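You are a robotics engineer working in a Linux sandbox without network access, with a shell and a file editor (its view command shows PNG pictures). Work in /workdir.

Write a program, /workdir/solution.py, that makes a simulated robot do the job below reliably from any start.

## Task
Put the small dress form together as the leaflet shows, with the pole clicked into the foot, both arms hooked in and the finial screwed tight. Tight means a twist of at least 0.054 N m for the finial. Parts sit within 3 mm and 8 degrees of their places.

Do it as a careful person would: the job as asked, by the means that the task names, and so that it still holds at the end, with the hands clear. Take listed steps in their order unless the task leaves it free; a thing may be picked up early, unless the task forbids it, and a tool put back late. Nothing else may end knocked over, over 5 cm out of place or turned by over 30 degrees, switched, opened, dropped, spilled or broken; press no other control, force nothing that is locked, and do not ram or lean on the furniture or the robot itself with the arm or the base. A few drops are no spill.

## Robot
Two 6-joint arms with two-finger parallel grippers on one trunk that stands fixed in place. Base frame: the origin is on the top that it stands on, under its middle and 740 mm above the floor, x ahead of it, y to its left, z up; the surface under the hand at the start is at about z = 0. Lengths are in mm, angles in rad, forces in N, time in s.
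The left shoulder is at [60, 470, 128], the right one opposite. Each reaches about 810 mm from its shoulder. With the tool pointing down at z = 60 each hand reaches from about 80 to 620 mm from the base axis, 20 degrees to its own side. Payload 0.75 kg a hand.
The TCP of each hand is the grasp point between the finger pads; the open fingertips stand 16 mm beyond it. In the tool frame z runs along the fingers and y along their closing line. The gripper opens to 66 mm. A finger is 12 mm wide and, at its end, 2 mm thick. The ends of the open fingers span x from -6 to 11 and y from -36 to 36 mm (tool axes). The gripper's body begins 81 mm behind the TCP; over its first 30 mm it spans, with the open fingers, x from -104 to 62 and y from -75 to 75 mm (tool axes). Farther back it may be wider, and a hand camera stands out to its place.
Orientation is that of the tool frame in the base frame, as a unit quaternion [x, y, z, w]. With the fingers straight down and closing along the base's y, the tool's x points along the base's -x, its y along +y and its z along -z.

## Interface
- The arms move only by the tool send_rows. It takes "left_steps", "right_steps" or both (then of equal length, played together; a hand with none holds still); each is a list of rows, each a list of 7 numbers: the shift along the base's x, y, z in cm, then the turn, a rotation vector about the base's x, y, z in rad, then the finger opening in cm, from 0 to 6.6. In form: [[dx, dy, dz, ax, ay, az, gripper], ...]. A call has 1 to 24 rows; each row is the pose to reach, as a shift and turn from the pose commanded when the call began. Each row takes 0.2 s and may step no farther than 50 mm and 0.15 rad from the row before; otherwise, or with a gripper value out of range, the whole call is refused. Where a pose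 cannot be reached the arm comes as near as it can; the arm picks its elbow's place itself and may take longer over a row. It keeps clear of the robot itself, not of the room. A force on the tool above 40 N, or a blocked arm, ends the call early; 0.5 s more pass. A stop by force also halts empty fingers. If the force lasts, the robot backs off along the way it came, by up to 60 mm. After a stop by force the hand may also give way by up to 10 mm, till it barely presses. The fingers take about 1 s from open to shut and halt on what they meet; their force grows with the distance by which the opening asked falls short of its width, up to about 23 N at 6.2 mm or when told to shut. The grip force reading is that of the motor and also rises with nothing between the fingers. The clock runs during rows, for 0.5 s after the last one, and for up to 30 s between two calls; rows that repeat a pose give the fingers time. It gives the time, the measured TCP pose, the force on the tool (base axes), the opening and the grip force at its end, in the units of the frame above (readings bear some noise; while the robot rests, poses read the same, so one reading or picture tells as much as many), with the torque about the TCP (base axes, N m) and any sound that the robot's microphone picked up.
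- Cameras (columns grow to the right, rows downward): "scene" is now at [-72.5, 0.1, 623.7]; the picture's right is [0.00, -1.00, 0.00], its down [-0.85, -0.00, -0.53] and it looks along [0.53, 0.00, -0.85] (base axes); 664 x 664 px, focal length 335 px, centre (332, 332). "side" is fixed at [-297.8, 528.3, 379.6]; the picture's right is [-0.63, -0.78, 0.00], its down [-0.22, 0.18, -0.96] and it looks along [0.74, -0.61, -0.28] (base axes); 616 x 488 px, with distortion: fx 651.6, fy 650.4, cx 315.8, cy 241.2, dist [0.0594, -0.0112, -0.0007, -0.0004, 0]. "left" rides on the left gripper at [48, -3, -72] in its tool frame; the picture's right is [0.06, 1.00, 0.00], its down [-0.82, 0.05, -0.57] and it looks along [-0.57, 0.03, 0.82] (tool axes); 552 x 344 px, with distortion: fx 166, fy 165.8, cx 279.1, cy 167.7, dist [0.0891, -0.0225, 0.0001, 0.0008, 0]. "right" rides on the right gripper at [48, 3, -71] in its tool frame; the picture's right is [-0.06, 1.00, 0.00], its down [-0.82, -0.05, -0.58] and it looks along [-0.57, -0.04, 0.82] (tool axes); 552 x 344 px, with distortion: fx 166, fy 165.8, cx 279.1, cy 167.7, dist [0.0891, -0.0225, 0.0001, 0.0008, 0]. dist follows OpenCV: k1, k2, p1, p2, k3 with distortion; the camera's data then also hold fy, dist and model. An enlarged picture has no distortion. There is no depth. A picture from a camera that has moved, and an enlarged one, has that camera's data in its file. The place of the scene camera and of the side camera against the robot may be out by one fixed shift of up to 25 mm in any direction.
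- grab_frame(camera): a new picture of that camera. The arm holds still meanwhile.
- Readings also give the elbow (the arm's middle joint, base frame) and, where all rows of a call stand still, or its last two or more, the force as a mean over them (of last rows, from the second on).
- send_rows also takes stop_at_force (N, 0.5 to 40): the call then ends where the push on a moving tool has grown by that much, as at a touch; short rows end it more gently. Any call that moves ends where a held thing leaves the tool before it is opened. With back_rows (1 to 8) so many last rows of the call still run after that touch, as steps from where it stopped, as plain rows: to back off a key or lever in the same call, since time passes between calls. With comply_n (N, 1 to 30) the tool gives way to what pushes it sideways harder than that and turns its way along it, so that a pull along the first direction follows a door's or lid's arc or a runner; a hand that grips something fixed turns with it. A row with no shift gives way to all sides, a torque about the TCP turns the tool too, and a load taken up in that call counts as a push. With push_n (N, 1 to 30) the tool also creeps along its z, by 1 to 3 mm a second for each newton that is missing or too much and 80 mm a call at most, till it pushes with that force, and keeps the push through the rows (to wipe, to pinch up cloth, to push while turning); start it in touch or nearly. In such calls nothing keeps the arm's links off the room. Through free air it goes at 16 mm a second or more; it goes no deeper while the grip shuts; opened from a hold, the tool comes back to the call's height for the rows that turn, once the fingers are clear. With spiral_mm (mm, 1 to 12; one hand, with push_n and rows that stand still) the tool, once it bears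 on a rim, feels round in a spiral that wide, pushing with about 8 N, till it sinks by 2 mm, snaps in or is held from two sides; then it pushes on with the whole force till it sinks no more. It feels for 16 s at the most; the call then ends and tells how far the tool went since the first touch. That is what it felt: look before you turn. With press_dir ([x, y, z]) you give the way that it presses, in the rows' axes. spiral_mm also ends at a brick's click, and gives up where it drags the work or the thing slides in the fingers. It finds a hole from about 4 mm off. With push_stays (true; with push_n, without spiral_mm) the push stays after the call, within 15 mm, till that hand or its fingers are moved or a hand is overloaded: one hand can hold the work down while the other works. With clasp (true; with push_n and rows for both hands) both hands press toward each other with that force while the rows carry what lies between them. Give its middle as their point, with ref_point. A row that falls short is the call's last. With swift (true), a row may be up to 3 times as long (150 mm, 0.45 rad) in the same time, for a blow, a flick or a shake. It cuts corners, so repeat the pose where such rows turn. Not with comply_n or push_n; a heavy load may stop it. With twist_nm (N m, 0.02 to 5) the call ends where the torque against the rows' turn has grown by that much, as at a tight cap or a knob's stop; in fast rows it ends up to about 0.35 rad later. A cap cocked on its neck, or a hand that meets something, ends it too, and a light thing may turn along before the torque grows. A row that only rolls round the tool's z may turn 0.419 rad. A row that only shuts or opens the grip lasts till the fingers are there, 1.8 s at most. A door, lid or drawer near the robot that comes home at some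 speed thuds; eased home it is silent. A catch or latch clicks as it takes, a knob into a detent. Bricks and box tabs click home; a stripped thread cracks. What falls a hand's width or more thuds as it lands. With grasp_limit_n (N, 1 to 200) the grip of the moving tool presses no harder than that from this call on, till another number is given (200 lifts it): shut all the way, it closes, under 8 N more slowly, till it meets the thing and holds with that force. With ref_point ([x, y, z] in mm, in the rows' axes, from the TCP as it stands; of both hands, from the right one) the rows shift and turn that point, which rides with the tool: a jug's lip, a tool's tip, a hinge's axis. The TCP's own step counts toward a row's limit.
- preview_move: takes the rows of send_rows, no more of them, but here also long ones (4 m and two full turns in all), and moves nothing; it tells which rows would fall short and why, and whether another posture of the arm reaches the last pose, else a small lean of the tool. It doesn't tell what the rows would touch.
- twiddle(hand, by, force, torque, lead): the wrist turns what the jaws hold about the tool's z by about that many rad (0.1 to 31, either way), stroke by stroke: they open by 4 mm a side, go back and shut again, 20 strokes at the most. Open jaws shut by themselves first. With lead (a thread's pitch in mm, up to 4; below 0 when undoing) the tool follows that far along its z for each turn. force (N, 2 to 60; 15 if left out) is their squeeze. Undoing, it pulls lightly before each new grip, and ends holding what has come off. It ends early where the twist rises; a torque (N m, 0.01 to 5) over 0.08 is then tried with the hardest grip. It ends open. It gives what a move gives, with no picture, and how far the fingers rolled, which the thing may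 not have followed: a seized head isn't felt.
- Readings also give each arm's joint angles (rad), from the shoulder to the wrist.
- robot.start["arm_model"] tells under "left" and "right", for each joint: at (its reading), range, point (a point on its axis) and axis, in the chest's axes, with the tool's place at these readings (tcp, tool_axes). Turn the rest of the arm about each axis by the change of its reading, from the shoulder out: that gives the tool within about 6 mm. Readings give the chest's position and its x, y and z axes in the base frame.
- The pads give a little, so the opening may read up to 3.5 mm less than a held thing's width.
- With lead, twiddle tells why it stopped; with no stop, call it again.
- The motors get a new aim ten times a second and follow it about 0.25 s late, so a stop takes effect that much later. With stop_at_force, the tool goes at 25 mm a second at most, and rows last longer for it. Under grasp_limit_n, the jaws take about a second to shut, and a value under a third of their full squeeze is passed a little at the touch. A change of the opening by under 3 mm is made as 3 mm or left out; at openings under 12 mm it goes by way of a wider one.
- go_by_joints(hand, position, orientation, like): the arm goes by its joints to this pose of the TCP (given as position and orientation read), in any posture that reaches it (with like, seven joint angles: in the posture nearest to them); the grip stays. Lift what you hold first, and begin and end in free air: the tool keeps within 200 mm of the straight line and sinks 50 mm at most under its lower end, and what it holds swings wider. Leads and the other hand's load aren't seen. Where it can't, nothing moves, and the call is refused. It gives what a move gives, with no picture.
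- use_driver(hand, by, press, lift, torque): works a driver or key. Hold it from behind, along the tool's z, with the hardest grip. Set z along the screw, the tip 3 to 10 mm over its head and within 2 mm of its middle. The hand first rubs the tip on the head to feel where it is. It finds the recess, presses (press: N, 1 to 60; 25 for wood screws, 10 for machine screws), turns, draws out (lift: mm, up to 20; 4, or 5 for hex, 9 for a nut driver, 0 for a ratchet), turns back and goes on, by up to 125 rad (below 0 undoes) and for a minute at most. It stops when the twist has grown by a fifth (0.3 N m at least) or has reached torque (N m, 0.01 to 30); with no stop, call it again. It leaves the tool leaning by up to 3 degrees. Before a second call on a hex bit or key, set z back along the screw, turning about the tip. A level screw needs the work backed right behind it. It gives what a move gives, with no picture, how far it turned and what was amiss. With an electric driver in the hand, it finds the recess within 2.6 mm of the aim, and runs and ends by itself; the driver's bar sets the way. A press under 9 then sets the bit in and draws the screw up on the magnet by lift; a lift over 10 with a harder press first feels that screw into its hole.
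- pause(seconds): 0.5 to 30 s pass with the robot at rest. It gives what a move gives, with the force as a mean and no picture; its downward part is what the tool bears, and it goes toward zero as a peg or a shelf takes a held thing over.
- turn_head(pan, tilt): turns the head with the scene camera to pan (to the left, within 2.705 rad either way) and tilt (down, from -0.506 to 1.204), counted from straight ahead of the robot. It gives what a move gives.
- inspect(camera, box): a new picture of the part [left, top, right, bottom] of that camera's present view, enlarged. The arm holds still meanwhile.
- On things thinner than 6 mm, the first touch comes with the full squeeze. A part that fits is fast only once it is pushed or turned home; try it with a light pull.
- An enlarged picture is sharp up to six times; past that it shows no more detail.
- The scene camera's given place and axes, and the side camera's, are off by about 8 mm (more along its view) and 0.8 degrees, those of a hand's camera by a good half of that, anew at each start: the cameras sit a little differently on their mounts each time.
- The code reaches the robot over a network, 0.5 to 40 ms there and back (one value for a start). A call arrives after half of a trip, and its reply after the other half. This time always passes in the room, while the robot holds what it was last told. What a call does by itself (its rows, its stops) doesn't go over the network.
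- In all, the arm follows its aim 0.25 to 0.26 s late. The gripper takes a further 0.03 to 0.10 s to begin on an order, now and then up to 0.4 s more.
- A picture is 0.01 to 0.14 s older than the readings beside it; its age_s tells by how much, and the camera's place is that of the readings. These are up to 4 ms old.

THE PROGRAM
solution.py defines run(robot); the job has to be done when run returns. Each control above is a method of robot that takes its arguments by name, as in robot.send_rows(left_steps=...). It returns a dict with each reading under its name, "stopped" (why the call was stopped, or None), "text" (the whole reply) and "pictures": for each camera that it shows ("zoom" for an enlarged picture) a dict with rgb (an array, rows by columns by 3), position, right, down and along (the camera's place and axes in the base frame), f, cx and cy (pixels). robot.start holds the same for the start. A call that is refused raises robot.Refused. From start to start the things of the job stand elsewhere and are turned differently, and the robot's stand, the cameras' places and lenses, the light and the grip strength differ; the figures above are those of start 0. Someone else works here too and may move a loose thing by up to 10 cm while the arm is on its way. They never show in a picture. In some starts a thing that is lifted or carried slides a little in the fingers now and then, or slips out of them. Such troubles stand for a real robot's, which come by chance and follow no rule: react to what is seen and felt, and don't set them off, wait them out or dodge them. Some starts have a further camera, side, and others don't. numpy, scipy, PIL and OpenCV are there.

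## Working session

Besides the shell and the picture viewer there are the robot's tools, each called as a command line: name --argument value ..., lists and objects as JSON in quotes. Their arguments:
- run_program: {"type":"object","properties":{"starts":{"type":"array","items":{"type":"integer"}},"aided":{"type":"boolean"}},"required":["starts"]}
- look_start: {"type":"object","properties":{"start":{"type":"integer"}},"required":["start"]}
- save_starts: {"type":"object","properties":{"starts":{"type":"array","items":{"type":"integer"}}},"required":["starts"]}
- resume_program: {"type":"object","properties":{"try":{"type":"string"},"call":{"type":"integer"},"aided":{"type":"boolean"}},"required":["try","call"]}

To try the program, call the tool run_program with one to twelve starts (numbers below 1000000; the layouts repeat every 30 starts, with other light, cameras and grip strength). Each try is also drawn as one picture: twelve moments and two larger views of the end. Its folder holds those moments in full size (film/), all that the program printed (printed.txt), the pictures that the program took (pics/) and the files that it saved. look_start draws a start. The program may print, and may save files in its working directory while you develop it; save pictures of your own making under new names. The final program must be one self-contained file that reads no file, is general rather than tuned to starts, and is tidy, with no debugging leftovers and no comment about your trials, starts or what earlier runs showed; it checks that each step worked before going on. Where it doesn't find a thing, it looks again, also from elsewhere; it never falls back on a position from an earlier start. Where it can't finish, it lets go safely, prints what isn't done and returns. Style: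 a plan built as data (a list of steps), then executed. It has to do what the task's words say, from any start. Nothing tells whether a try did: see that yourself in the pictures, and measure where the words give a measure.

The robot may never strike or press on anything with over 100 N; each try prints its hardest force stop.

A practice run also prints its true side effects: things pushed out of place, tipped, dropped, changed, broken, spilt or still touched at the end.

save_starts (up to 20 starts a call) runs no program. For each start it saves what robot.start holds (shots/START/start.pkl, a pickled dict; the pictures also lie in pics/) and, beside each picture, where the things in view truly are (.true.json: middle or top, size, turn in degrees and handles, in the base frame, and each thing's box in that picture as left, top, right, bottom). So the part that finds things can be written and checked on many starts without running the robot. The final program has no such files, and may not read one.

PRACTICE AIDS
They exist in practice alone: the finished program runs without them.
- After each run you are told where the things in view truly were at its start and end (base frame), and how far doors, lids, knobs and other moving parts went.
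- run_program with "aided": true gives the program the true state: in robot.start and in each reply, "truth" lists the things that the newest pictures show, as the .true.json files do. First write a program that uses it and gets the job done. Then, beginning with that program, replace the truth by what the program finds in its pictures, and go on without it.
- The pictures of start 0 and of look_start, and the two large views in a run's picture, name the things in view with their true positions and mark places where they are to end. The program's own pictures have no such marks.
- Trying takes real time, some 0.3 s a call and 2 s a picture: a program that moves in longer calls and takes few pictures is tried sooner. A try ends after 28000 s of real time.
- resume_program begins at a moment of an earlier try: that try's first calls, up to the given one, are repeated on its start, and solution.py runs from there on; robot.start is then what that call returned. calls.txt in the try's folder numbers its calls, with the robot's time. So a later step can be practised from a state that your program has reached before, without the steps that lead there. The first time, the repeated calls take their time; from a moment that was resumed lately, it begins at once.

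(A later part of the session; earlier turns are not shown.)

View /workdir/m1.png

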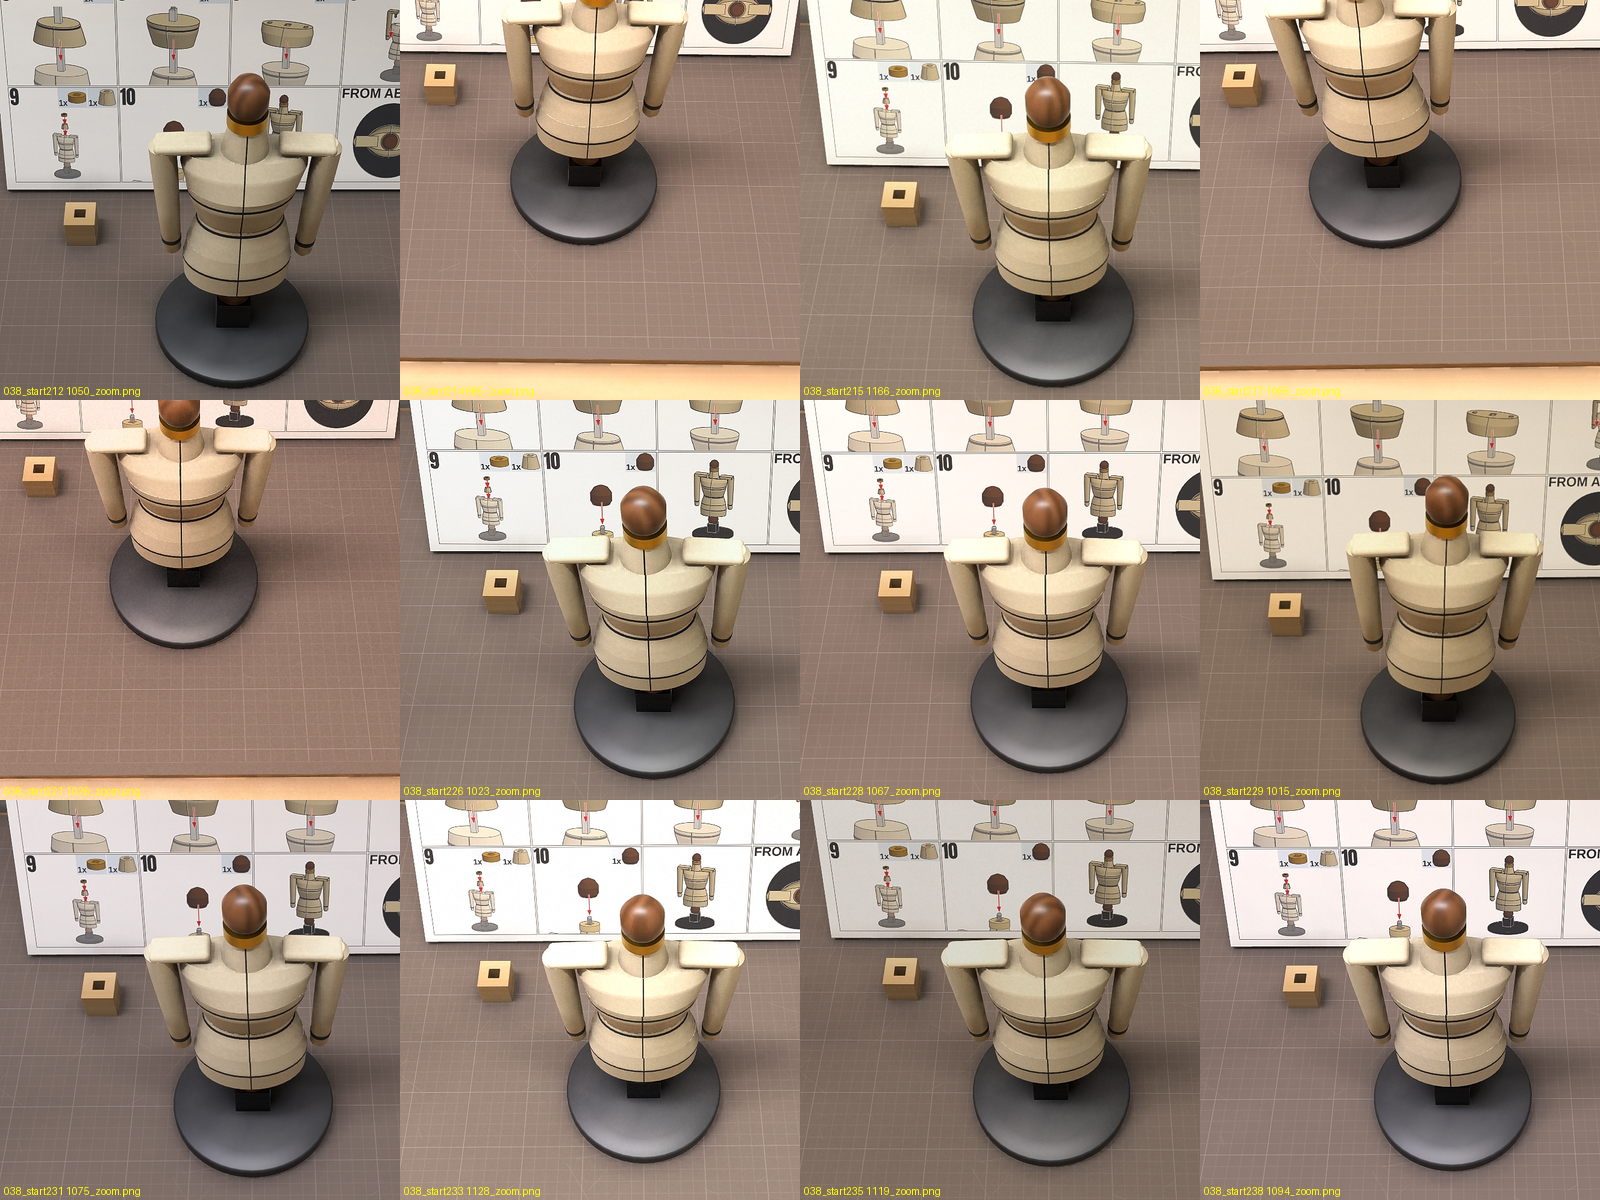

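run_program --starts '[240,241,243,246,248,249,250,252,253,254,255,257]'

```text
start 240: the program ran to its end; ended at 1569 s after 1050 calls; force stops 0; side effects: none; picture: runs/039_start240/film.png
truly, at the start (base frame, mm): wooden stem middle [264.0, -187.0, 24.0], turned -42.0 degrees; hip block middle [299.0, 101.0, 28.0], turned -6.0 degrees; waist block middle [415.0, -185.0, 23.0], turned -173.0 degrees; chest block middle [374.0, -325.0, 26.0], turned -173.0 degrees; shoulder block middle [427.0, 264.0, 23.0], turned -36.0 degrees; neck block middle [147.0, -103.0, 11.0], turned -35.0 degrees; neck plate middle [258.0, 272.0, 14.0], turned -148.0 degrees; padded arm middle [280.0, -42.0, 17.0], turned 0.0 degrees; padded arm middle [466.0, -38.0, 17.0], turned -180.0 degrees; square pole middle [485.0, 95.0, 123.0], turned -90.0 degrees; finial middle [418.0, 115.0, 22.0], turned -101.0 degrees; dress form foot middle [380.0, -40.0, 32.0], turned -90.0 degrees; brown project board middle [470.0, -40.0, 19.0], turned -90.0 degrees; leaflet middle [634.0, -40.0, 142.0], turned -90.0 degrees
truly, at the end (base frame, mm): wooden stem middle [381.0, -40.0, 69.0], turned 90.0 degrees; hip block middle [381.0, -40.0, 103.0], turned -91.0 degrees; waist block middle [381.0, -40.0, 136.0], turned -91.0 degrees; chest block middle [381.0, -40.0, 166.0], turned -90.0 degrees; shoulder block middle [381.0, -40.0, 197.0], turned 90.0 degrees; neck block middle [381.0, -40.0, 221.0], turned -89.0 degrees; neck plate middle [381.0, -40.0, 237.0], turned 90.0 degrees; padded arm middle [381.0, 1.0, 163.0], turned 90.0 degrees; padded arm middle [382.0, -81.0, 163.0], turned -90.0 degrees; square pole middle [381.0, -40.0, 138.0], turned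 -180.0 degrees; finial middle [381.0, -40.0, 255.0], turned 169.0 degrees
The dress form is together.

start 241: the program ran to its end; ended at 1507 s after 1004 calls; force stops 0; side effects: none; picture: runs/039_start241/film.png
truly, at the start (base frame, mm): wooden stem middle [270.0, -188.0, 24.0], turned 33.0 degrees; hip block middle [284.0, 227.0, 28.0], turned 135.0 degrees; waist block middle [446.0, -238.0, 23.0], turned 169.0 degrees; chest block middle [326.0, -289.0, 26.0], turned 31.0 degrees; shoulder block middle [401.0, 274.0, 23.0], turned 47.0 degrees; neck block middle [147.0, 59.0, 11.0], turned 163.0 degrees; neck plate middle [390.0, 95.0, 14.0], turned -105.0 degrees; padded arm middle [280.0, -42.0, 17.0], turned 0.0 degrees; padded arm middle [466.0, -38.0, 17.0], turned -180.0 degrees; square pole middle [485.0, 95.0, 123.0], turned -90.0 degrees; finial middle [438.0, 135.0, 22.0], turned -141.0 degrees; dress form foot middle [380.0, -40.0, 32.0], turned -90.0 degrees; brown project board middle [470.0, -40.0, 19.0], turned -90.0 degrees; leaflet middle [634.0, -40.0, 142.0], turned -90.0 degrees
truly, at the end (base frame, mm): wooden stem middle [380.0, -40.0, 69.0], turned -180.0 degrees; hip block middle [381.0, -41.0, 103.0], turned -90.0 degrees; waist block middle [380.0, -40.0, 136.0], turned -90.0 degrees; chest block middle [380.0, -40.0, 166.0], turned -90.0 degrees; shoulder block middle [380.0, -40.0, 197.0], turned -91.0 degrees; neck block middle [380.0, -40.0, 221.0], turned 89.0 degrees; neck plate middle [380.0, -40.0, 237.0], turned -179.0 degrees; padded arm middle [381.0, 1.0, 163.0], turned 89.0 degrees; padded arm middle [380.0, -81.0, 163.0], turned -91.0 degrees; square pole middle [380.0, -40.0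, 138.0], turned -179.0 degrees; finial middle [380.0, -40.0, 255.0], turned -124.0 degrees
The dress form is together.

start 243: the program ran to its end; ended at 1630 s after 1047 calls; force stops 0; side effects: none; picture: runs/039_start243/film.png
truly, at the start (base frame, mm): wooden stem middle [120.0, -115.0, 24.0], turned -90.0 degrees; hip block middle [181.0, 298.0, 28.0], turned 41.0 degrees; waist block middle [351.0, -264.0, 23.0], turned -14.0 degrees; chest block middle [138.0, -248.0, 26.0], turned 148.0 degrees; shoulder block middle [276.0, 252.0, 23.0], turned 88.0 degrees; neck block middle [85.0, 126.0, 20.0], turned 29.0 degrees; neck plate middle [266.0, 115.0, 14.0], turned 5.0 degrees; padded arm middle [130.0, 8.0, 17.0], turned 0.0 degrees; padded arm middle [316.0, 12.0, 17.0], turned -180.0 degrees; square pole middle [335.0, 145.0, 123.0], turned -90.0 degrees; finial middle [226.0, -204.0, 22.0], turned 70.0 degrees; leaflet middle [484.0, 10.0, 142.0], turned -90.0 degrees; brown project board middle [320.0, 10.0, 19.0], turned -90.0 degrees; dress form foot middle [230.0, 10.0, 32.0], turned -90.0 degrees
truly, at the end (base frame, mm): wooden stem middle [230.0, 10.0, 69.0], turned 90.0 degrees; hip block middle [230.0, 10.0, 103.0], turned -90.0 degrees; waist block middle [230.0, 10.0, 136.0], turned 90.0 degrees; chest block middle [230.0, 10.0, 166.0], turned 90.0 degrees; shoulder block middle [230.0, 10.0, 197.0], turned 90.0 degrees; neck block middle [230.0, 10.0, 221.0], turned 90.0 degrees; neck plate middle [230.0, 10.0, 237.0], turned -90.0 degrees; padded arm middle [230.0, -31.0, 163.0], turned -90.0 degrees; padded arm middle [230.0, 51.0, 163.0], turned 90.0 degrees; square pole middle [230.0, 10.0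, 138.0], turned 180.0 degrees; finial middle [230.0, 10.0, 255.0], turned -169.0 degrees
slide on the stem: the wooden stem is not where it was
The dress form is together.

start 246: the program ran to its end; ended at 1613 s after 1086 calls; force stops 0; side effects: none; picture: runs/039_start246/film.png
truly, at the start (base frame, mm): wooden stem middle [270.0, -165.0, 24.0], turned -90.0 degrees; hip block middle [364.0, 108.0, 28.0], turned 132.0 degrees; waist block middle [410.0, -220.0, 23.0], turned 113.0 degrees; chest block middle [292.0, -250.0, 26.0], turned 175.0 degrees; shoulder block middle [471.0, 229.0, 23.0], turned -20.0 degrees; neck block middle [103.0, -2.0, 11.0], turned 5.0 degrees; neck plate middle [498.0, 56.0, 14.0], turned 171.0 degrees; padded arm middle [280.0, -42.0, 17.0], turned 0.0 degrees; padded arm middle [466.0, -38.0, 17.0], turned -180.0 degrees; square pole middle [485.0, 95.0, 123.0], turned -90.0 degrees; finial middle [482.0, -140.0, 22.0], turned -99.0 degrees; dress form foot middle [380.0, -40.0, 32.0], turned -90.0 degrees; brown project board middle [470.0, -40.0, 19.0], turned -90.0 degrees; leaflet middle [634.0, -40.0, 142.0], turned -90.0 degrees
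truly, at the end (base frame, mm): wooden stem middle [380.0, -40.0, 69.0], turned -1.0 degrees; hip block middle [380.0, -40.0, 103.0], turned -90.0 degrees; waist block middle [380.0, -40.0, 136.0], turned 91.0 degrees; chest block middle [380.0, -40.0, 166.0], turned -89.0 degrees; shoulder block middle [380.0, -40.0, 197.0], turned -90.0 degrees; neck block middle [380.0, -40.0, 221.0], turned 90.0 degrees; neck plate middle [380.0, -40.0, 237.0], turned -90.0 degrees; padded arm middle [380.0, 1.0, 163.0], turned 90.0 degrees; padded arm middle [380.0, -81.0, 163.0], turned -90.0 degrees; square pole middle [380.0, -40.0, 138.0], turned 180.0 degrees; finial middle [380.0, -40.0, 255.0], turned -74.0 degrees
slide on the waist block: the waist block is not where it was
The dress form is together.

start 248: the program ran to its end; ended at 1651 s after 1130 calls; force stops 0; side effects: none; picture: runs/039_start248/film.png
truly, at the start (base frame, mm): wooden stem middle [175.0, -114.0, 24.0], turned -46.0 degrees; hip block middle [139.0, 161.0, 28.0], turned 36.0 degrees; waist block middle [314.0, -296.0, 23.0], turned 64.0 degrees; chest block middle [147.0, -251.0, 26.0], turned -16.0 degrees; shoulder block middle [273.0, 214.0, 23.0], turned 99.0 degrees; neck block middle [-14.0, 100.0, 11.0], turned -74.0 degrees; neck plate middle [282.0, 313.0, 14.0], turned -27.0 degrees; padded arm middle [130.0, 8.0, 17.0], turned 0.0 degrees; padded arm middle [316.0, 12.0, 17.0], turned -180.0 degrees; square pole middle [331.0, 141.0, 123.0], turned -90.0 degrees; finial middle [354.0, -160.0, 22.0], turned -25.0 degrees; leaflet middle [484.0, 10.0, 142.0], turned -90.0 degrees; brown project board middle [320.0, 10.0, 19.0], turned -90.0 degrees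; dress form foot middle [230.0, 10.0, 32.0], turned -90.0 degrees
truly, at the end (base frame, mm): wooden stem middle [230.0, 9.0, 69.0], turned -90.0 degrees; hip block middle [230.0, 9.0, 103.0], turned 91.0 degrees; waist block middle [230.0, 9.0, 136.0], turned 90.0 degrees; chest block middle [230.0, 9.0, 166.0], turned 90.0 degrees; shoulder block middle [230.0, 9.0, 197.0], turned 90.0 degrees; neck block middle [230.0, 9.0, 221.0], turned -89.0 degrees; neck plate middle [230.0, 9.0, 237.0], turned 180.0 degrees; padded arm middle [230.0, 50.0, 163.0], turned 90.0 degrees; padded arm middle [230.0, -32.0, 163.0], turned -90.0 degrees; square pole middle [230.0, 9.0, 138.0], turned 180.0 degrees; finial middle [230.0, 9.0, 255.0], turned 8.0 degrees
set the finial on the pole: the finial is not where it was
The dress form is together.

start 249: the program ran to its end; ended at 1499 s after 1026 calls; force stops 0; side effects: none; picture: runs/039_start249/film.png
truly, at the start (base frame, mm): wooden stem middle [264.0, -86.0, 24.0], turned -69.0 degrees; hip block middle [267.0, 346.0, 28.0], turned -12.0 degrees; waist block middle [509.0, -252.0, 23.0], turned 179.0 degrees; chest block middle [374.0, -111.0, 26.0], turned -125.0 degrees; shoulder block middle [381.0, 298.0, 23.0], turned 54.0 degrees; neck block middle [248.0, 192.0, 20.0], turned 47.0 degrees; neck plate middle [491.0, 299.0, 14.0], turned 171.0 degrees; padded arm middle [280.0, 58.0, 17.0], turned 0.0 degrees; padded arm middle [466.0, 62.0, 17.0], turned -180.0 degrees; square pole middle [485.0, 195.0, 123.0], turned -90.0 degrees; finial middle [370.0, -236.0, 22.0], turned -149.0 degrees; dress form foot middle [380.0, 60.0, 32.0], turned -90.0 degrees; brown project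 board middle [470.0, 60.0, 19.0], turned -90.0 degrees; leaflet middle [634.0, 60.0, 142.0], turned -90.0 degrees
truly, at the end (base frame, mm): wooden stem middle [381.0, 60.0, 69.0], turned 0.0 degrees; hip block middle [381.0, 60.0, 103.0], turned 90.0 degrees; waist block middle [381.0, 60.0, 136.0], turned -90.0 degrees; chest block middle [381.0, 60.0, 166.0], turned -90.0 degrees; shoulder block middle [380.0, 60.0, 197.0], turned 90.0 degrees; neck block middle [381.0, 59.0, 221.0], turned -90.0 degrees; neck plate middle [380.0, 60.0, 237.0], turned -180.0 degrees; padded arm middle [380.0, 101.0, 163.0], turned 90.0 degrees; padded arm middle [381.0, 19.0, 163.0], turned -90.0 degrees; square pole middle [380.0, 60.0, 138.0], turned 180.0 degrees; finial middle [380.0, 60.0, 255.0], turned -158.0 degrees
set the finial on the pole: the finial is not where it was
The dress form is together.

start 250: the program ran to its end; ended at 1534 s after 1008 calls; force stops 0; side effects: none; picture: runs/039_start250/film.png
truly, at the start (base frame, mm): wooden stem middle [122.0, -82.0, 24.0], turned 26.0 degrees; hip block middle [183.0, 166.0, 28.0], turned 103.0 degrees; waist block middle [319.0, -277.0, 23.0], turned 3.0 degrees; chest block middle [146.0, -273.0, 26.0], turned -129.0 degrees; shoulder block middle [279.0, 149.0, 23.0], turned 100.0 degrees; neck block middle [7.0, 121.0, 11.0], turned 60.0 degrees; neck plate middle [223.0, 319.0, 14.0], turned -176.0 degrees; padded arm middle [130.0, 8.0, 17.0], turned 0.0 degrees; padded arm middle [316.0, 12.0, 17.0], turned -180.0 degrees; square pole middle [335.0, 145.0, 123.0], turned -90.0 degrees; finial middle [258.0, -91.0, 22.0], turned -4.0 degrees; leaflet middle [484.0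, 10.0, 142.0], turned -90.0 degrees; brown project board middle [320.0, 10.0, 19.0], turned -90.0 degrees; dress form foot middle [230.0, 10.0, 32.0], turned -90.0 degrees
truly, at the end (base frame, mm): wooden stem middle [230.0, 10.0, 69.0], turned 0.0 degrees; hip block middle [230.0, 9.0, 103.0], turned 90.0 degrees; waist block middle [230.0, 10.0, 136.0], turned 90.0 degrees; chest block middle [230.0, 10.0, 166.0], turned 90.0 degrees; shoulder block middle [230.0, 10.0, 197.0], turned 90.0 degrees; neck block middle [230.0, 10.0, 221.0], turned 90.0 degrees; neck plate middle [230.0, 10.0, 237.0], turned 0.0 degrees; padded arm middle [230.0, 51.0, 163.0], turned 90.0 degrees; padded arm middle [230.0, -31.0, 163.0], turned -90.0 degrees; square pole middle [230.0, 10.0, 138.0], turned 180.0 degrees; finial middle [230.0, 10.0, 255.0], turned -46.0 degrees
The dress form is together.

start 252: the program ran to its end; ended at 1460 s after 976 calls; force stops 0; side effects: none; picture: runs/039_start252/film.png
truly, at the start (base frame, mm): wooden stem middle [212.0, -94.0, 24.0], turned -77.0 degrees; hip block middle [238.0, 329.0, 28.0], turned 136.0 degrees; waist block middle [437.0, -143.0, 23.0], turned 106.0 degrees; chest block middle [331.0, -176.0, 26.0], turned -63.0 degrees; shoulder block middle [373.0, 304.0, 23.0], turned -97.0 degrees; neck block middle [154.0, 203.0, 18.0], turned 39.0 degrees; neck plate middle [383.0, 129.0, 14.0], turned -125.0 degrees; padded arm middle [230.0, 8.0, 17.0], turned 0.0 degrees; padded arm middle [416.0, 12.0, 17.0], turned -180.0 degrees; square pole middle [435.0, 145.0, 123.0], turned -90.0 degrees; finial middle [237.0, -205.0, 22.0], turned 88.0 degrees; dress form foot middle [330.0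, 10.0, 32.0], turned -90.0 degrees; brown project board middle [420.0, 10.0, 19.0], turned -90.0 degrees; leaflet middle [584.0, 10.0, 142.0], turned -90.0 degrees
truly, at the end (base frame, mm): wooden stem middle [331.0, 10.0, 69.0], turned 1.0 degrees; hip block middle [331.0, 10.0, 103.0], turned -89.0 degrees; waist block middle [331.0, 10.0, 136.0], turned -90.0 degrees; chest block middle [330.0, 9.0, 166.0], turned -89.0 degrees; shoulder block middle [331.0, 9.0, 197.0], turned 91.0 degrees; neck block middle [330.0, 9.0, 221.0], turned 91.0 degrees; neck plate middle [330.0, 9.0, 237.0], turned -179.0 degrees; padded arm middle [330.0, 50.0, 163.0], turned 91.0 degrees; padded arm middle [331.0, -32.0, 163.0], turned -89.0 degrees; square pole middle [331.0, 9.0, 138.0], turned -179.0 degrees; finial middle [331.0, 9.0, 255.0], turned 70.0 degrees
The dress form is together.

start 253: the program ran to its end; ended at 1543 s after 1019 calls; force stops 0; side effects: none; picture: runs/039_start253/film.png
truly, at the start (base frame, mm): wooden stem middle [138.0, -91.0, 24.0], turned -101.0 degrees; hip block middle [143.0, 178.0, 28.0], turned -130.0 degrees; waist block middle [330.0, -107.0, 23.0], turned 15.0 degrees; chest block middle [208.0, -121.0, 26.0], turned -90.0 degrees; shoulder block middle [301.0, 226.0, 23.0], turned -174.0 degrees; neck block middle [-23.0, 219.0, 11.0], turned -95.0 degrees; neck plate middle [174.0, 329.0, 14.0], turned -28.0 degrees; padded arm middle [130.0, 8.0, 17.0], turned 0.0 degrees; padded arm middle [316.0, 12.0, 17.0], turned -180.0 degrees; square pole middle [335.0, 145.0, 123.0], turned -90.0 degrees; finial middle [327.0, -241.0, 22.0], turned -57.0 degrees; leaflet middle [484.0, 10.0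, 142.0], turned -90.0 degrees; brown project board middle [320.0, 10.0, 19.0], turned -90.0 degrees; dress form foot middle [230.0, 10.0, 32.0], turned -90.0 degrees
truly, at the end (base frame, mm): wooden stem middle [230.0, 10.0, 69.0], turned -90.0 degrees; hip block middle [230.0, 9.0, 103.0], turned -89.0 degrees; waist block middle [231.0, 10.0, 136.0], turned 90.0 degrees; chest block middle [230.0, 9.0, 166.0], turned -90.0 degrees; shoulder block middle [230.0, 9.0, 197.0], turned 90.0 degrees; neck block middle [230.0, 9.0, 221.0], turned -88.0 degrees; neck plate middle [230.0, 9.0, 237.0], turned 180.0 degrees; padded arm middle [229.0, 50.0, 163.0], turned 90.0 degrees; padded arm middle [230.0, -32.0, 163.0], turned -90.0 degrees; square pole middle [230.0, 9.0, 138.0], turned -180.0 degrees; finial middle [230.0, 9.0, 255.0], turned 34.0 degrees
slide on the waist block: the waist block is not where it was
The dress form is together.

start 254: the program ran to its end; ended at 1542 s after 1068 calls; force stops 0; side effects: none; picture: runs/039_start254/film.png
truly, at the start (base frame, mm): wooden stem middle [287.0, -188.0, 24.0], turned -21.0 degrees; hip block middle [407.0, 191.0, 28.0], turned 158.0 degrees; waist block middle [450.0, -225.0, 23.0], turned 19.0 degrees; chest block middle [350.0, -276.0, 26.0], turned 180.0 degrees; shoulder block middle [392.0, 80.0, 23.0], turned -175.0 degrees; neck block middle [152.0, 31.0, 11.0], turned 38.0 degrees; neck plate middle [397.0, 267.0, 14.0], turned -146.0 degrees; padded arm middle [280.0, -42.0, 17.0], turned 0.0 degrees; padded arm middle [466.0, -38.0, 17.0], turned -180.0 degrees; square pole middle [485.0, 95.0, 123.0], turned -90.0 degrees; finial middle [499.0, 142.0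, 22.0], turned -126.0 degrees; dress form foot middle [380.0, -40.0, 32.0], turned -90.0 degrees; brown project board middle [470.0, -40.0, 19.0], turned -90.0 degrees; leaflet middle [634.0, -40.0, 142.0], turned -90.0 degrees
truly, at the end (base frame, mm): wooden stem middle [381.0, -40.0, 69.0], turned 89.0 degrees; hip block middle [381.0, -40.0, 103.0], turned 90.0 degrees; waist block middle [381.0, -40.0, 136.0], turned 89.0 degrees; chest block middle [381.0, -41.0, 166.0], turned -90.0 degrees; shoulder block middle [381.0, -40.0, 197.0], turned 90.0 degrees; neck block middle [381.0, -40.0, 221.0], turned 90.0 degrees; neck plate middle [381.0, -40.0, 237.0], turned 91.0 degrees; padded arm middle [381.0, 1.0, 163.0], turned 90.0 degrees; padded arm middle [381.0, -81.0, 163.0], turned -90.0 degrees; square pole middle [381.0, -40.0, 138.0], turned -179.0 degrees; finial middle [381.0, -40.0, 255.0], turned -155.0 degrees
set the finial on the pole: the finial is not where it was
The dress form is together.

start 255: the program ran to its end; ended at 1482 s after 971 calls; force stops 0; side effects: none; picture: runs/039_start255/film.png
truly, at the start (base frame, mm): wooden stem middle [120.0, -115.0, 24.0], turned -90.0 degrees; hip block middle [134.0, 312.0, 28.0], turned 127.0 degrees; waist block middle [312.0, -201.0, 23.0], turned -82.0 degrees; chest block middle [139.0, -236.0, 26.0], turned 22.0 degrees; shoulder block middle [264.0, 304.0, 23.0], turned -80.0 degrees; neck block middle [120.0, 135.0, 20.0], turned -90.0 degrees; neck plate middle [154.0, -161.0, 14.0], turned 99.0 degrees; padded arm middle [130.0, 8.0, 17.0], turned 0.0 degrees; padded arm middle [316.0, 12.0, 17.0], turned -180.0 degrees; square pole middle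 [335.0, 145.0, 123.0], turned -90.0 degrees; finial middle [177.0, 161.0, 22.0], turned -52.0 degrees; leaflet middle [484.0, 10.0, 142.0], turned -90.0 degrees; brown project board middle [320.0, 10.0, 19.0], turned -90.0 degrees; dress form foot middle [230.0, 10.0, 32.0], turned -90.0 degrees
truly, at the end (base frame, mm): wooden stem middle [231.0, 9.0, 69.0], turned 0.0 degrees; hip block middle [230.0, 9.0, 103.0], turned -90.0 degrees; waist block middle [231.0, 9.0, 136.0], turned -90.0 degrees; chest block middle [230.0, 9.0, 166.0], turned 90.0 degrees; shoulder block middle [230.0, 9.0, 197.0], turned 90.0 degrees; neck block middle [230.0, 9.0, 221.0], turned -90.0 degrees; neck plate middle [230.0, 9.0, 237.0], turned 89.0 degrees; padded arm middle [230.0, 50.0, 163.0], turned 90.0 degrees; padded arm middle [230.0, -32.0, 163.0], turned -90.0 degrees; square pole middle [230.0, 9.0, 138.0], turned 180.0 degrees; finial middle [230.0, 9.0, 255.0], turned -52.0 degrees
slide on the waist block: the waist block is not where it was
The dress form is together.

start 257: the program ran to its end; ended at 1518 s after 995 calls; force stops 0; side effects: none; picture: runs/039_start257/film.png
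truly, at the start (base frame, mm): wooden stem middle [120.0, -115.0, 24.0], turned -90.0 degrees; hip block middle [145.0, 230.0, 28.0], turned -82.0 degrees; waist block middle [371.0, -286.0, 23.0], turned -129.0 degrees; chest block middle [240.0, -214.0, 26.0], turned -80.0 degrees; shoulder block middle [244.0, 303.0, 23.0], turned -58.0 degrees; neck block middle [65.0, 196.0, 20.0], turned -18.0 degrees; neck plate middle [305.0, 222.0, 14.0], turned 103.0 degrees; padded arm middle [130.0, 8.0, 17.0], turned 0.0 degrees; padded arm middle [316.0, 12.0, 17.0], turned -180.0 degrees; square pole middle [335.0, 145.0, 123.0], turned -90.0 degrees; finial middle [137.0, -223.0, 22.0], turned -105.0 degrees; leaflet middle [484.0, 10.0, 142.0], turned -90.0 degrees; brown project board middle [320.0, 10.0, 19.0], turned -90.0 degrees; dress form foot middle [230.0, 10.0, 32.0], turned -90.0 degrees
truly, at the end (base frame, mm): wooden stem middle [230.0, 10.0, 69.0], turned 0.0 degrees; hip block middle [231.0, 10.0, 103.0], turned -91.0 degrees; waist block middle [230.0, 9.0, 136.0], turned -90.0 degrees; chest block middle [231.0, 10.0, 166.0], turned -90.0 degrees; shoulder block middle [230.0, 10.0, 197.0], turned 90.0 degrees; neck block middle [230.0, 10.0, 221.0], turned -89.0 degrees; neck plate middle [230.0, 10.0, 237.0], turned 90.0 degrees; padded arm middle [229.0, 51.0, 163.0], turned 90.0 degrees; padded arm middle [230.0, -32.0, 163.0], turned -90.0 degrees; square pole middle [230.0, 10.0, 138.0], turned 180.0 degrees; finial middle [230.0, 10.0, 255.0], turned -1.0 degrees
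The dress form is together.
```

```bash
cd /workdir; cmp solution.py good_038.py
```

```text
(no output)
```

run_program --starts '[260,262,264,266,267,269,272,275,278,282,295,299]'

```text
start 260: the program ran to its end; ended at 1533 s after 1066 calls; force stops 0; side effects: none; picture: runs/040_start260/film.png
truly, at the start (base frame, mm): wooden stem middle [265.0, -150.0, 24.0], turned 51.0 degrees; hip block middle [245.0, 125.0, 28.0], turned -5.0 degrees; waist block middle [368.0, -156.0, 23.0], turned 2.0 degrees; chest block middle [425.0, -304.0, 26.0], turned -48.0 degrees; shoulder block middle [312.0, 256.0, 23.0], turned 102.0 degrees; neck block middle [165.0, 121.0, 20.0], turned 72.0 degrees; neck plate middle [353.0, 92.0, 14.0], turned -30.0 degrees; padded arm middle [230.0, -42.0, 17.0], turned 0.0 degrees; padded arm middle [416.0, -38.0, 17.0], turned -180.0 degrees; square pole middle [435.0, 95.0, 123.0], turned -90.0 degrees; finial middle [270.0, -265.0, 22.0], turned 64.0 degrees; dress form foot middle [330.0, -40.0, 32.0], turned -90.0 degrees; brown project board middle [420.0, -40.0, 19.0], turned -90.0 degrees; leaflet middle [584.0, -40.0, 142.0], turned -90.0 degrees
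truly, at the end (base frame, mm): wooden stem middle [330.0, -40.0, 69.0], turned 179.0 degrees; hip block middle [331.0, -41.0, 103.0], turned -90.0 degrees; waist block middle [331.0, -40.0, 136.0], turned 89.0 degrees; chest block middle [330.0, -40.0, 166.0], turned -91.0 degrees; shoulder block middle [331.0, -40.0, 197.0], turned -90.0 degrees; neck block middle [330.0, -40.0, 221.0], turned 91.0 degrees; neck plate middle [331.0, -40.0, 237.0], turned 0.0 degrees; padded arm middle [331.0, 1.0, 163.0], turned 90.0 degrees; padded arm middle [331.0, -81.0, 163.0], turned -90.0 degrees; square pole middle [330.0, -40.0, 138.0], turned -180.0 degrees; finial middle [330.0, -40.0, 255.0], turned 42.0 degrees
The dress form is together.

start 262: the program ran to its end; ended at 1545 s after 999 calls; force stops 0; side effects: none; picture: runs/040_start262/film.png
truly, at the start (base frame, mm): wooden stem middle [158.0, -101.0, 24.0], turned -78.0 degrees; hip block middle [97.0, 278.0, 28.0], turned -87.0 degrees; waist block middle [306.0, -210.0, 23.0], turned 6.0 degrees; chest block middle [273.0, -299.0, 26.0], turned 179.0 degrees; shoulder block middle [247.0, 310.0, 23.0], turned 162.0 degrees; neck block middle [73.0, 190.0, 20.0], turned 5.0 degrees; neck plate middle [347.0, 269.0, 14.0], turned -7.0 degrees; padded arm middle [130.0, 8.0, 17.0], turned 0.0 degrees; padded arm middle [316.0, 12.0, 17.0], turned -180.0 degrees; square pole middle [335.0, 145.0, 123.0], turned -90.0 degrees; finial middle [204.0, -205.0, 22.0], turned 178.0 degrees; leaflet middle [484.0, 10.0, 142.0], turned -90.0 degrees; brown project board middle [320.0, 10.0, 19.0], turned -90.0 degrees; dress form foot middle [230.0, 10.0, 32.0], turned -90.0 degrees
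truly, at the end (base frame, mm): wooden stem middle [230.0, 10.0, 69.0], turned 0.0 degrees; hip block middle [231.0, 9.0, 103.0], turned 90.0 degrees; waist block middle [230.0, 9.0, 136.0], turned 89.0 degrees; chest block middle [230.0, 9.0, 166.0], turned -90.0 degrees; shoulder block middle [230.0, 9.0, 197.0], turned -89.0 degrees; neck block middle [230.0, 9.0, 221.0], turned 90.0 degrees; neck plate middle [230.0, 9.0, 237.0], turned 0.0 degrees; padded arm middle [231.0, -32.0, 163.0], turned -89.0 degrees; padded arm middle [229.0, 50.0, 163.0], turned 91.0 degrees; square pole middle [230.0, 9.0, 138.0], turned 180.0 degrees; finial middle [230.0, 9.0, 255.0], turned -49.0 degrees
The dress form is together.

start 264: the program ran to its end; ended at 1576 s after 1071 calls; force stops 0; side effects: none; picture: runs/040_start264/film.png
truly, at the start (base frame, mm): wooden stem middle [120.0, -115.0, 24.0], turned -90.0 degrees; hip block middle [150.0, 155.0, 28.0], turned 71.0 degrees; waist block middle [401.0, -275.0, 23.0], turned -152.0 degrees; chest block middle [167.0, -222.0, 26.0], turned 177.0 degrees; shoulder block middle [276.0, 316.0, 23.0], turned 22.0 degrees; neck block middle [-45.0, -97.0, 11.0], turned -141.0 degrees; neck plate middle [207.0, -87.0, 14.0], turned -114.0 degrees; padded arm middle [130.0, 8.0, 17.0], turned 0.0 degrees; padded arm middle [316.0, 12.0, 17.0], turned -180.0 degrees; square pole middle [335.0, 145.0, 123.0], turned -90.0 degrees; finial middle [353.0, -106.0, 22.0], turned -33.0 degrees; dress form foot middle [230.0, 10.0, 32.0], turned -90.0 degrees; leaflet middle [484.0, 10.0, 142.0], turned -90.0 degrees; brown project board middle [320.0, 10.0, 19.0], turned -90.0 degrees
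truly, at the end (base frame, mm): wooden stem middle [230.0, 9.0, 69.0], turned 1.0 degrees; hip block middle [230.0, 9.0, 103.0], turned 91.0 degrees; waist block middle [231.0, 9.0, 136.0], turned -89.0 degrees; chest block middle [231.0, 9.0, 166.0], turned -89.0 degrees; shoulder block middle [231.0, 9.0, 197.0], turned -90.0 degrees; neck block middle [230.0, 9.0, 221.0], turned -90.0 degrees; neck plate middle [231.0, 9.0, 237.0], turned 180.0 degrees; padded arm middle [231.0, -32.0, 163.0], turned -90.0 degrees; padded arm middle [231.0, 50.0, 163.0], turned 90.0 degrees; square pole middle [230.0, 9.0, 138.0], turned 180.0 degrees; finial middle [230.0, 9.0, 255.0], turned 86.0 degrees
The dress form is together.

start 266: the program ran to its end; ended at 1464 s after 975 calls; force stops 0; side effects: none; picture: runs/040_start266/film.png
truly, at the start (base frame, mm): wooden stem middle [120.0, -115.0, 24.0], turned -90.0 degrees; hip block middle [153.0, 310.0, 28.0], turned 75.0 degrees; waist block middle [358.0, -294.0, 23.0], turned 152.0 degrees; chest block middle [219.0, -251.0, 26.0], turned -80.0 degrees; shoulder block middle [313.0, 274.0, 23.0], turned -140.0 degrees; neck block middle [85.0, 139.0, 20.0], turned 26.0 degrees; neck plate middle [138.0, 108.0, 14.0], turned -40.0 degrees; padded arm middle [130.0, 8.0, 17.0], turned 0.0 degrees; padded arm middle [316.0, 12.0, 17.0], turned -180.0 degrees; square pole middle [335.0, 145.0, 123.0], turned -90.0 degrees; finial middle [303.0, -176.0, 22.0], turned 107.0 degrees; leaflet middle [484.0, 10.0, 142.0], turned -90.0 degrees; brown project board middle [320.0, 10.0, 19.0], turned -90.0 degrees; dress form foot middle [230.0, 10.0, 32.0], turned -90.0 degrees
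truly, at the end (base frame, mm): wooden stem middle [230.0, 10.0, 69.0], turned -1.0 degrees; hip block middle [230.0, 9.0, 103.0], turned -90.0 degrees; waist block middle [230.0, 9.0, 136.0], turned -91.0 degrees; chest block middle [230.0, 10.0, 166.0], turned -90.0 degrees; shoulder block middle [230.0, 9.0, 197.0], turned -90.0 degrees; neck block middle [230.0, 10.0, 221.0], turned 90.0 degrees; neck plate middle [230.0, 9.0, 237.0], turned 0.0 degrees; padded arm middle [230.0, 50.0, 163.0], turned 90.0 degrees; padded arm middle [230.0, -32.0, 163.0], turned -90.0 degrees; square pole middle [230.0, 9.0, 138.0], turned 180.0 degrees; finial middle [230.0, 9.0, 255.0], turned -160.0 degrees
slide on the hip block: the hip block is not where it was
The dress form is together.

start 267: the program ran to its end; ended at 1759 s after 1395 calls; force stops 0; side effects: none; picture: runs/040_start267/film.png
truly, at the start (base frame, mm): wooden stem middle [120.0, -115.0, 24.0], turned -90.0 degrees; hip block middle [180.0, 286.0, 28.0], turned -64.0 degrees; waist block middle [309.0, -159.0, 23.0], turned 71.0 degrees; chest block middle [212.0, -293.0, 26.0], turned -179.0 degrees; shoulder block middle [314.0, 229.0, 23.0], turned -166.0 degrees; neck block middle [87.0, 167.0, 20.0], turned -172.0 degrees; neck plate middle [214.0, 131.0, 14.0], turned 37.0 degrees; padded arm middle [130.0, 8.0, 17.0], turned 0.0 degrees; padded arm middle [316.0, 12.0, 17.0], turned -180.0 degrees; square pole middle [339.0, 145.0, 123.0], turned -90.0 degrees; finial middle [168.0, -170.0, 22.0], turned -142.0 degrees; leaflet middle [484.0, 10.0, 142.0], turned -90.0 degrees; brown project board middle [320.0, 10.0, 19.0], turned -90.0 degrees; dress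 form foot middle [230.0, 10.0, 32.0], turned -90.0 degrees
truly, at the end (base frame, mm): wooden stem middle [231.0, 8.0, 69.0], turned 1.0 degrees; hip block middle [231.0, 8.0, 103.0], turned 91.0 degrees; waist block middle [231.0, 8.0, 136.0], turned 91.0 degrees; chest block middle [231.0, 8.0, 166.0], turned 91.0 degrees; shoulder block middle [231.0, 8.0, 197.0], turned 91.0 degrees; neck block middle [231.0, 8.0, 221.0], turned -89.0 degrees; neck plate middle [231.0, 8.0, 237.0], turned -89.0 degrees; padded arm middle [230.0, 50.0, 163.0], turned 91.0 degrees; padded arm middle [231.0, -33.0, 163.0], turned -89.0 degrees; square pole middle [231.0, 8.0, 138.0], turned -179.0 degrees; finial middle [231.0, 8.0, 255.0], turned -62.0 degrees
slide on the hip block: the hip block does not go in
slide on the hip block: the hip block does not go in
The dress form is together.

start 269: the program ran to its end; ended at 1472 s after 1007 calls; force stops 0; side effects: none; picture: runs/040_start269/film.png
truly, at the start (base frame, mm): wooden stem middle [140.0, -138.0, 24.0], turned 115.0 degrees; hip block middle [112.0, 288.0, 28.0], turned -134.0 degrees; waist block middle [309.0, -294.0, 23.0], turned 163.0 degrees; chest block middle [159.0, -261.0, 26.0], turned -170.0 degrees; shoulder block middle [285.0, 313.0, 23.0], turned -165.0 degrees; neck block middle [54.0, 132.0, 18.0], turned -40.0 degrees; neck plate middle [285.0, -131.0, 14.0], turned -53.0 degrees; padded arm middle [130.0, 8.0, 17.0], turned 0.0 degrees; padded arm middle [316.0, 12.0, 17.0], turned -180.0 degrees; square pole middle [335.0, 145.0, 123.0], turned -90.0 degrees; finial middle [174.0, 146.0, 22.0], turned 180.0 degrees; leaflet middle [484.0, 10.0, 142.0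], turned -90.0 degrees; brown project board middle [320.0, 10.0, 19.0], turned -90.0 degrees; dress form foot middle [230.0, 10.0, 32.0], turned -90.0 degrees
truly, at the end (base frame, mm): wooden stem middle [231.0, 10.0, 69.0], turned 89.0 degrees; hip block middle [231.0, 10.0, 103.0], turned 90.0 degrees; waist block middle [231.0, 10.0, 136.0], turned -91.0 degrees; chest block middle [230.0, 9.0, 166.0], turned -90.0 degrees; shoulder block middle [230.0, 9.0, 197.0], turned 90.0 degrees; neck block middle [231.0, 9.0, 221.0], turned -90.0 degrees; neck plate middle [230.0, 9.0, 237.0], turned -90.0 degrees; padded arm middle [231.0, 50.0, 163.0], turned 90.0 degrees; padded arm middle [230.0, -32.0, 163.0], turned -90.0 degrees; square pole middle [230.0, 9.0, 138.0], turned 179.0 degrees; finial middle [230.0, 9.0, 255.0], turned 64.0 degrees
The dress form is together.

start 272: the program ran to its end; ended at 1554 s after 1076 calls; force stops 0; side effects: none; picture: runs/040_start272/film.png
truly, at the start (base frame, mm): wooden stem middle [260.0, -171.0, 24.0], turned 175.0 degrees; hip block middle [316.0, 217.0, 28.0], turned -172.0 degrees; waist block middle [460.0, -206.0, 23.0], turned 63.0 degrees; chest block middle [399.0, -341.0, 26.0], turned 87.0 degrees; shoulder block middle [426.0, 246.0, 23.0], turned -131.0 degrees; neck block middle [118.0, -9.0, 11.0], turned 126.0 degrees; neck plate middle [499.0, 141.0, 14.0], turned 164.0 degrees; padded arm middle [280.0, -42.0, 17.0], turned 0.0 degrees; padded arm middle [466.0, -38.0, 17.0], turned -180.0 degrees; square pole middle [485.0, 95.0, 123.0], turned -90.0 degrees; finial middle [468.0, -319.0, 22.0], turned -131.0 degrees; dress form foot middle [380.0, -40.0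, 32.0], turned -90.0 degrees; brown project board middle [470.0, -40.0, 19.0], turned -90.0 degrees; leaflet middle [634.0, -40.0, 142.0], turned -90.0 degrees
truly, at the end (base frame, mm): wooden stem middle [378.0, -37.0, 69.0], turned -97.0 degrees; hip block middle [378.0, -36.0, 103.0], turned 82.0 degrees; waist block middle [378.0, -36.0, 136.0], turned 83.0 degrees; chest block middle [378.0, -37.0, 166.0], turned 83.0 degrees; shoulder block middle [378.0, -36.0, 197.0], turned 83.0 degrees; neck block middle [378.0, -37.0, 221.0], turned 83.0 degrees; neck plate middle [378.0, -37.0, 237.0], turned 173.0 degrees; padded arm middle [384.0, 4.0, 163.0], turned 83.0 degrees; padded arm middle [374.0, -77.0, 163.0], turned -97.0 degrees; square pole middle [378.0, -36.0, 138.0], turned 173.0 degrees; finial middle [378.0, -36.0, 255.0], turned -25.0 degrees
The dress form is together.

start 275: the program ran to its end; ended at 1528 s after 1028 calls; force stops 0; side effects: none; picture: runs/040_start275/film.png
truly, at the start (base frame, mm): wooden stem middle [214.0, -106.0, 24.0], turned -54.0 degrees; hip block middle [220.0, 269.0, 28.0], turned 21.0 degrees; waist block middle [452.0, -261.0, 23.0], turned -152.0 degrees; chest block middle [349.0, -147.0, 26.0], turned 21.0 degrees; shoulder block middle [352.0, 315.0, 23.0], turned 135.0 degrees; neck block middle [52.0, 114.0, 11.0], turned -164.0 degrees; neck plate middle [327.0, 227.0, 14.0], turned 68.0 degrees; padded arm middle [230.0, 8.0, 17.0], turned 0.0 degrees; padded arm middle [416.0, 12.0, 17.0], turned -180.0 degrees; square pole middle [435.0, 145.0, 123.0], turned -90.0 degrees; finial middle [284.0, -305.0, 22.0], turned -43.0 degrees; dress form foot middle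 [330.0, 10.0, 32.0], turned -90.0 degrees; brown project board middle [420.0, 10.0, 19.0], turned -90.0 degrees; leaflet middle [584.0, 10.0, 142.0], turned -90.0 degrees
truly, at the end (base frame, mm): wooden stem middle [331.0, 10.0, 69.0], turned -91.0 degrees; hip block middle [331.0, 9.0, 103.0], turned -90.0 degrees; waist block middle [331.0, 10.0, 136.0], turned -90.0 degrees; chest block middle [331.0, 9.0, 166.0], turned 90.0 degrees; shoulder block middle [330.0, 9.0, 197.0], turned -90.0 degrees; neck block middle [331.0, 10.0, 221.0], turned -90.0 degrees; neck plate middle [330.0, 10.0, 237.0], turned 90.0 degrees; padded arm middle [331.0, 51.0, 163.0], turned 90.0 degrees; padded arm middle [330.0, -32.0, 163.0], turned -90.0 degrees; square pole middle [331.0, 9.0, 138.0], turned 180.0 degrees; finial middle [331.0, 9.0, 255.0], turned 79.0 degrees
slide on the stem: the wooden stem is not where it was
The dress form is together.

start 278: the program ran to its end; ended at 1579 s after 1058 calls; force stops 0; side effects: none; picture: runs/040_start278/film.png
truly, at the start (base frame, mm): wooden stem middle [175.0, -114.0, 24.0], turned -46.0 degrees; hip block middle [139.0, 161.0, 28.0], turned 36.0 degrees; waist block middle [314.0, -296.0, 23.0], turned 64.0 degrees; chest block middle [147.0, -251.0, 26.0], turned -17.0 degrees; shoulder block middle [273.0, 214.0, 23.0], turned 99.0 degrees; neck block middle [-14.0, 100.0, 11.0], turned -74.0 degrees; neck plate middle [282.0, 313.0, 14.0], turned -27.0 degrees; padded arm middle [130.0, 8.0, 17.0], turned 0.0 degrees; padded arm middle [316.0, 12.0, 17.0], turned -180.0 degrees; square pole middle [335.0, 145.0, 123.0], turned -90.0 degrees; finial middle [354.0, -160.0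, 22.0], turned -25.0 degrees; leaflet middle [484.0, 10.0, 142.0], turned -90.0 degrees; brown project board middle [320.0, 10.0, 19.0], turned -90.0 degrees; dress form foot middle [230.0, 10.0, 32.0], turned -90.0 degrees
truly, at the end (base frame, mm): wooden stem middle [231.0, 9.0, 69.0], turned -90.0 degrees; hip block middle [231.0, 9.0, 103.0], turned 90.0 degrees; waist block middle [231.0, 9.0, 136.0], turned 90.0 degrees; chest block middle [231.0, 9.0, 166.0], turned 90.0 degrees; shoulder block middle [231.0, 8.0, 197.0], turned 90.0 degrees; neck block middle [231.0, 8.0, 221.0], turned -91.0 degrees; neck plate middle [231.0, 8.0, 237.0], turned 180.0 degrees; padded arm middle [230.0, 50.0, 163.0], turned 90.0 degrees; padded arm middle [231.0, -33.0, 163.0], turned -90.0 degrees; square pole middle [231.0, 9.0, 138.0], turned 180.0 degrees; finial middle [231.0, 9.0, 255.0], turned 81.0 degrees
The dress form is together.

start 282: the program ran to its end; ended at 1484 s after 1011 calls; force stops 0; side effects: none; picture: runs/040_start282/film.png
truly, at the start (base frame, mm): wooden stem middle [212.0, -94.0, 24.0], turned -77.0 degrees; hip block middle [238.0, 329.0, 28.0], turned 136.0 degrees; waist block middle [437.0, -143.0, 23.0], turned 106.0 degrees; chest block middle [331.0, -176.0, 26.0], turned -63.0 degrees; shoulder block middle [373.0, 304.0, 23.0], turned -97.0 degrees; neck block middle [154.0, 203.0, 18.0], turned 39.0 degrees; neck plate middle [383.0, 129.0, 14.0], turned -125.0 degrees; padded arm middle [230.0, 8.0, 17.0], turned 0.0 degrees; padded arm middle [416.0, 12.0, 17.0], turned -180.0 degrees; square pole middle [435.0, 145.0, 123.0], turned -90.0 degrees; finial middle [237.0, -205.0, 22.0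], turned 88.0 degrees; dress form foot middle [330.0, 10.0, 32.0], turned -90.0 degrees; brown project board middle [420.0, 10.0, 19.0], turned -90.0 degrees; leaflet middle [584.0, 10.0, 142.0], turned -90.0 degrees
truly, at the end (base frame, mm): wooden stem middle [330.0, 10.0, 69.0], turned 0.0 degrees; hip block middle [331.0, 9.0, 103.0], turned -89.0 degrees; waist block middle [331.0, 10.0, 136.0], turned -90.0 degrees; chest block middle [331.0, 9.0, 166.0], turned -90.0 degrees; shoulder block middle [330.0, 10.0, 197.0], turned 89.0 degrees; neck block middle [330.0, 9.0, 221.0], turned 91.0 degrees; neck plate middle [331.0, 10.0, 237.0], turned 180.0 degrees; padded arm middle [330.0, 51.0, 163.0], turned 89.0 degrees; padded arm middle [330.0, -32.0, 163.0], turned -91.0 degrees; square pole middle [330.0, 9.0, 138.0], turned -179.0 degrees; finial middle [330.0, 9.0, 255.0], turned 54.0 degrees
The dress form is together.

start 295: the program ran to its end; ended at 1665 s after 1088 calls; force stops 0; side effects: none; picture: runs/040_start295/film.png
truly, at the start (base frame, mm): wooden stem middle [136.0, -132.0, 24.0], turned 77.0 degrees; hip block middle [180.0, 219.0, 28.0], turned 124.0 degrees; waist block middle [410.0, -261.0, 23.0], turned -21.0 degrees; chest block middle [233.0, -304.0, 26.0], turned 175.0 degrees; shoulder block middle [293.0, 214.0, 23.0], turned 144.0 degrees; neck block middle [51.0, 152.0, 17.0], turned -63.0 degrees; neck plate middle [248.0, 125.0, 14.0], turned -54.0 degrees; padded arm middle [130.0, 8.0, 17.0], turned 0.0 degrees; padded arm middle [316.0, 12.0, 17.0], turned -180.0 degrees; square pole middle [335.0, 145.0, 123.0], turned -90.0 degrees; finial middle [294.0, -244.0, 22.0],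 turned 1.0 degrees; leaflet middle [484.0, 10.0, 142.0], turned -90.0 degrees; brown project board middle [320.0, 10.0, 19.0], turned -90.0 degrees; dress form foot middle [230.0, 10.0, 32.0], turned -90.0 degrees
truly, at the end (base frame, mm): wooden stem middle [230.0, 9.0, 69.0], turned -180.0 degrees; hip block middle [231.0, 9.0, 103.0], turned -90.0 degrees; waist block middle [231.0, 9.0, 136.0], turned 89.0 degrees; chest block middle [230.0, 9.0, 166.0], turned -91.0 degrees; shoulder block middle [231.0, 9.0, 197.0], turned 90.0 degrees; neck block middle [230.0, 9.0, 221.0], turned -91.0 degrees; neck plate middle [230.0, 9.0, 237.0], turned 0.0 degrees; padded arm middle [231.0, 50.0, 163.0], turned 90.0 degrees; padded arm middle [231.0, -33.0, 163.0], turned -90.0 degrees; square pole middle [230.0, 9.0, 138.0], turned 180.0 degrees; finial middle [230.0, 9.0, 255.0], turned 103.0 degrees
hook in the first arm: the padded arm is not where it was
the padded arm is not in the hand as it was
The dress form is together.

start 299: the program ran to its end; ended at 1413 s after 946 calls; force stops 0; side effects: none; picture: runs/040_start299/film.png
truly, at the start (base frame, mm): wooden stem middle [140.0, -138.0, 24.0], turned 115.0 degrees; hip block middle [112.0, 288.0, 28.0], turned -134.0 degrees; waist block middle [309.0, -294.0, 23.0], turned 163.0 degrees; chest block middle [159.0, -261.0, 26.0], turned -170.0 degrees; shoulder block middle [285.0, 313.0, 23.0], turned -165.0 degrees; neck block middle [54.0, 132.0, 18.0], turned -40.0 degrees; neck plate middle [285.0, -131.0, 14.0], turned -53.0 degrees; padded arm middle [130.0, 8.0, 17.0], turned 0.0 degrees; padded arm middle [316.0, 12.0, 17.0], turned -180.0 degrees; square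 pole middle [338.0, 139.0, 123.0], turned -90.0 degrees; finial middle [174.0, 146.0, 22.0], turned 180.0 degrees; leaflet middle [484.0, 10.0, 142.0], turned -90.0 degrees; brown project board middle [320.0, 10.0, 19.0], turned -90.0 degrees; dress form foot middle [230.0, 10.0, 32.0], turned -90.0 degrees
truly, at the end (base frame, mm): wooden stem middle [231.0, 9.0, 69.0], turned 89.0 degrees; hip block middle [231.0, 9.0, 103.0], turned 90.0 degrees; waist block middle [230.0, 9.0, 136.0], turned -90.0 degrees; chest block middle [231.0, 9.0, 166.0], turned -90.0 degrees; shoulder block middle [230.0, 9.0, 197.0], turned 89.0 degrees; neck block middle [230.0, 9.0, 221.0], turned -90.0 degrees; neck plate middle [230.0, 9.0, 237.0], turned -90.0 degrees; padded arm middle [231.0, 50.0, 163.0], turned 89.0 degrees; padded arm middle [230.0, -33.0, 163.0], turned -91.0 degrees; square pole middle [230.0, 9.0, 138.0], turned 180.0 degrees; finial middle [230.0, 9.0, 255.0], turned 73.0 degrees
The dress form is together.
```

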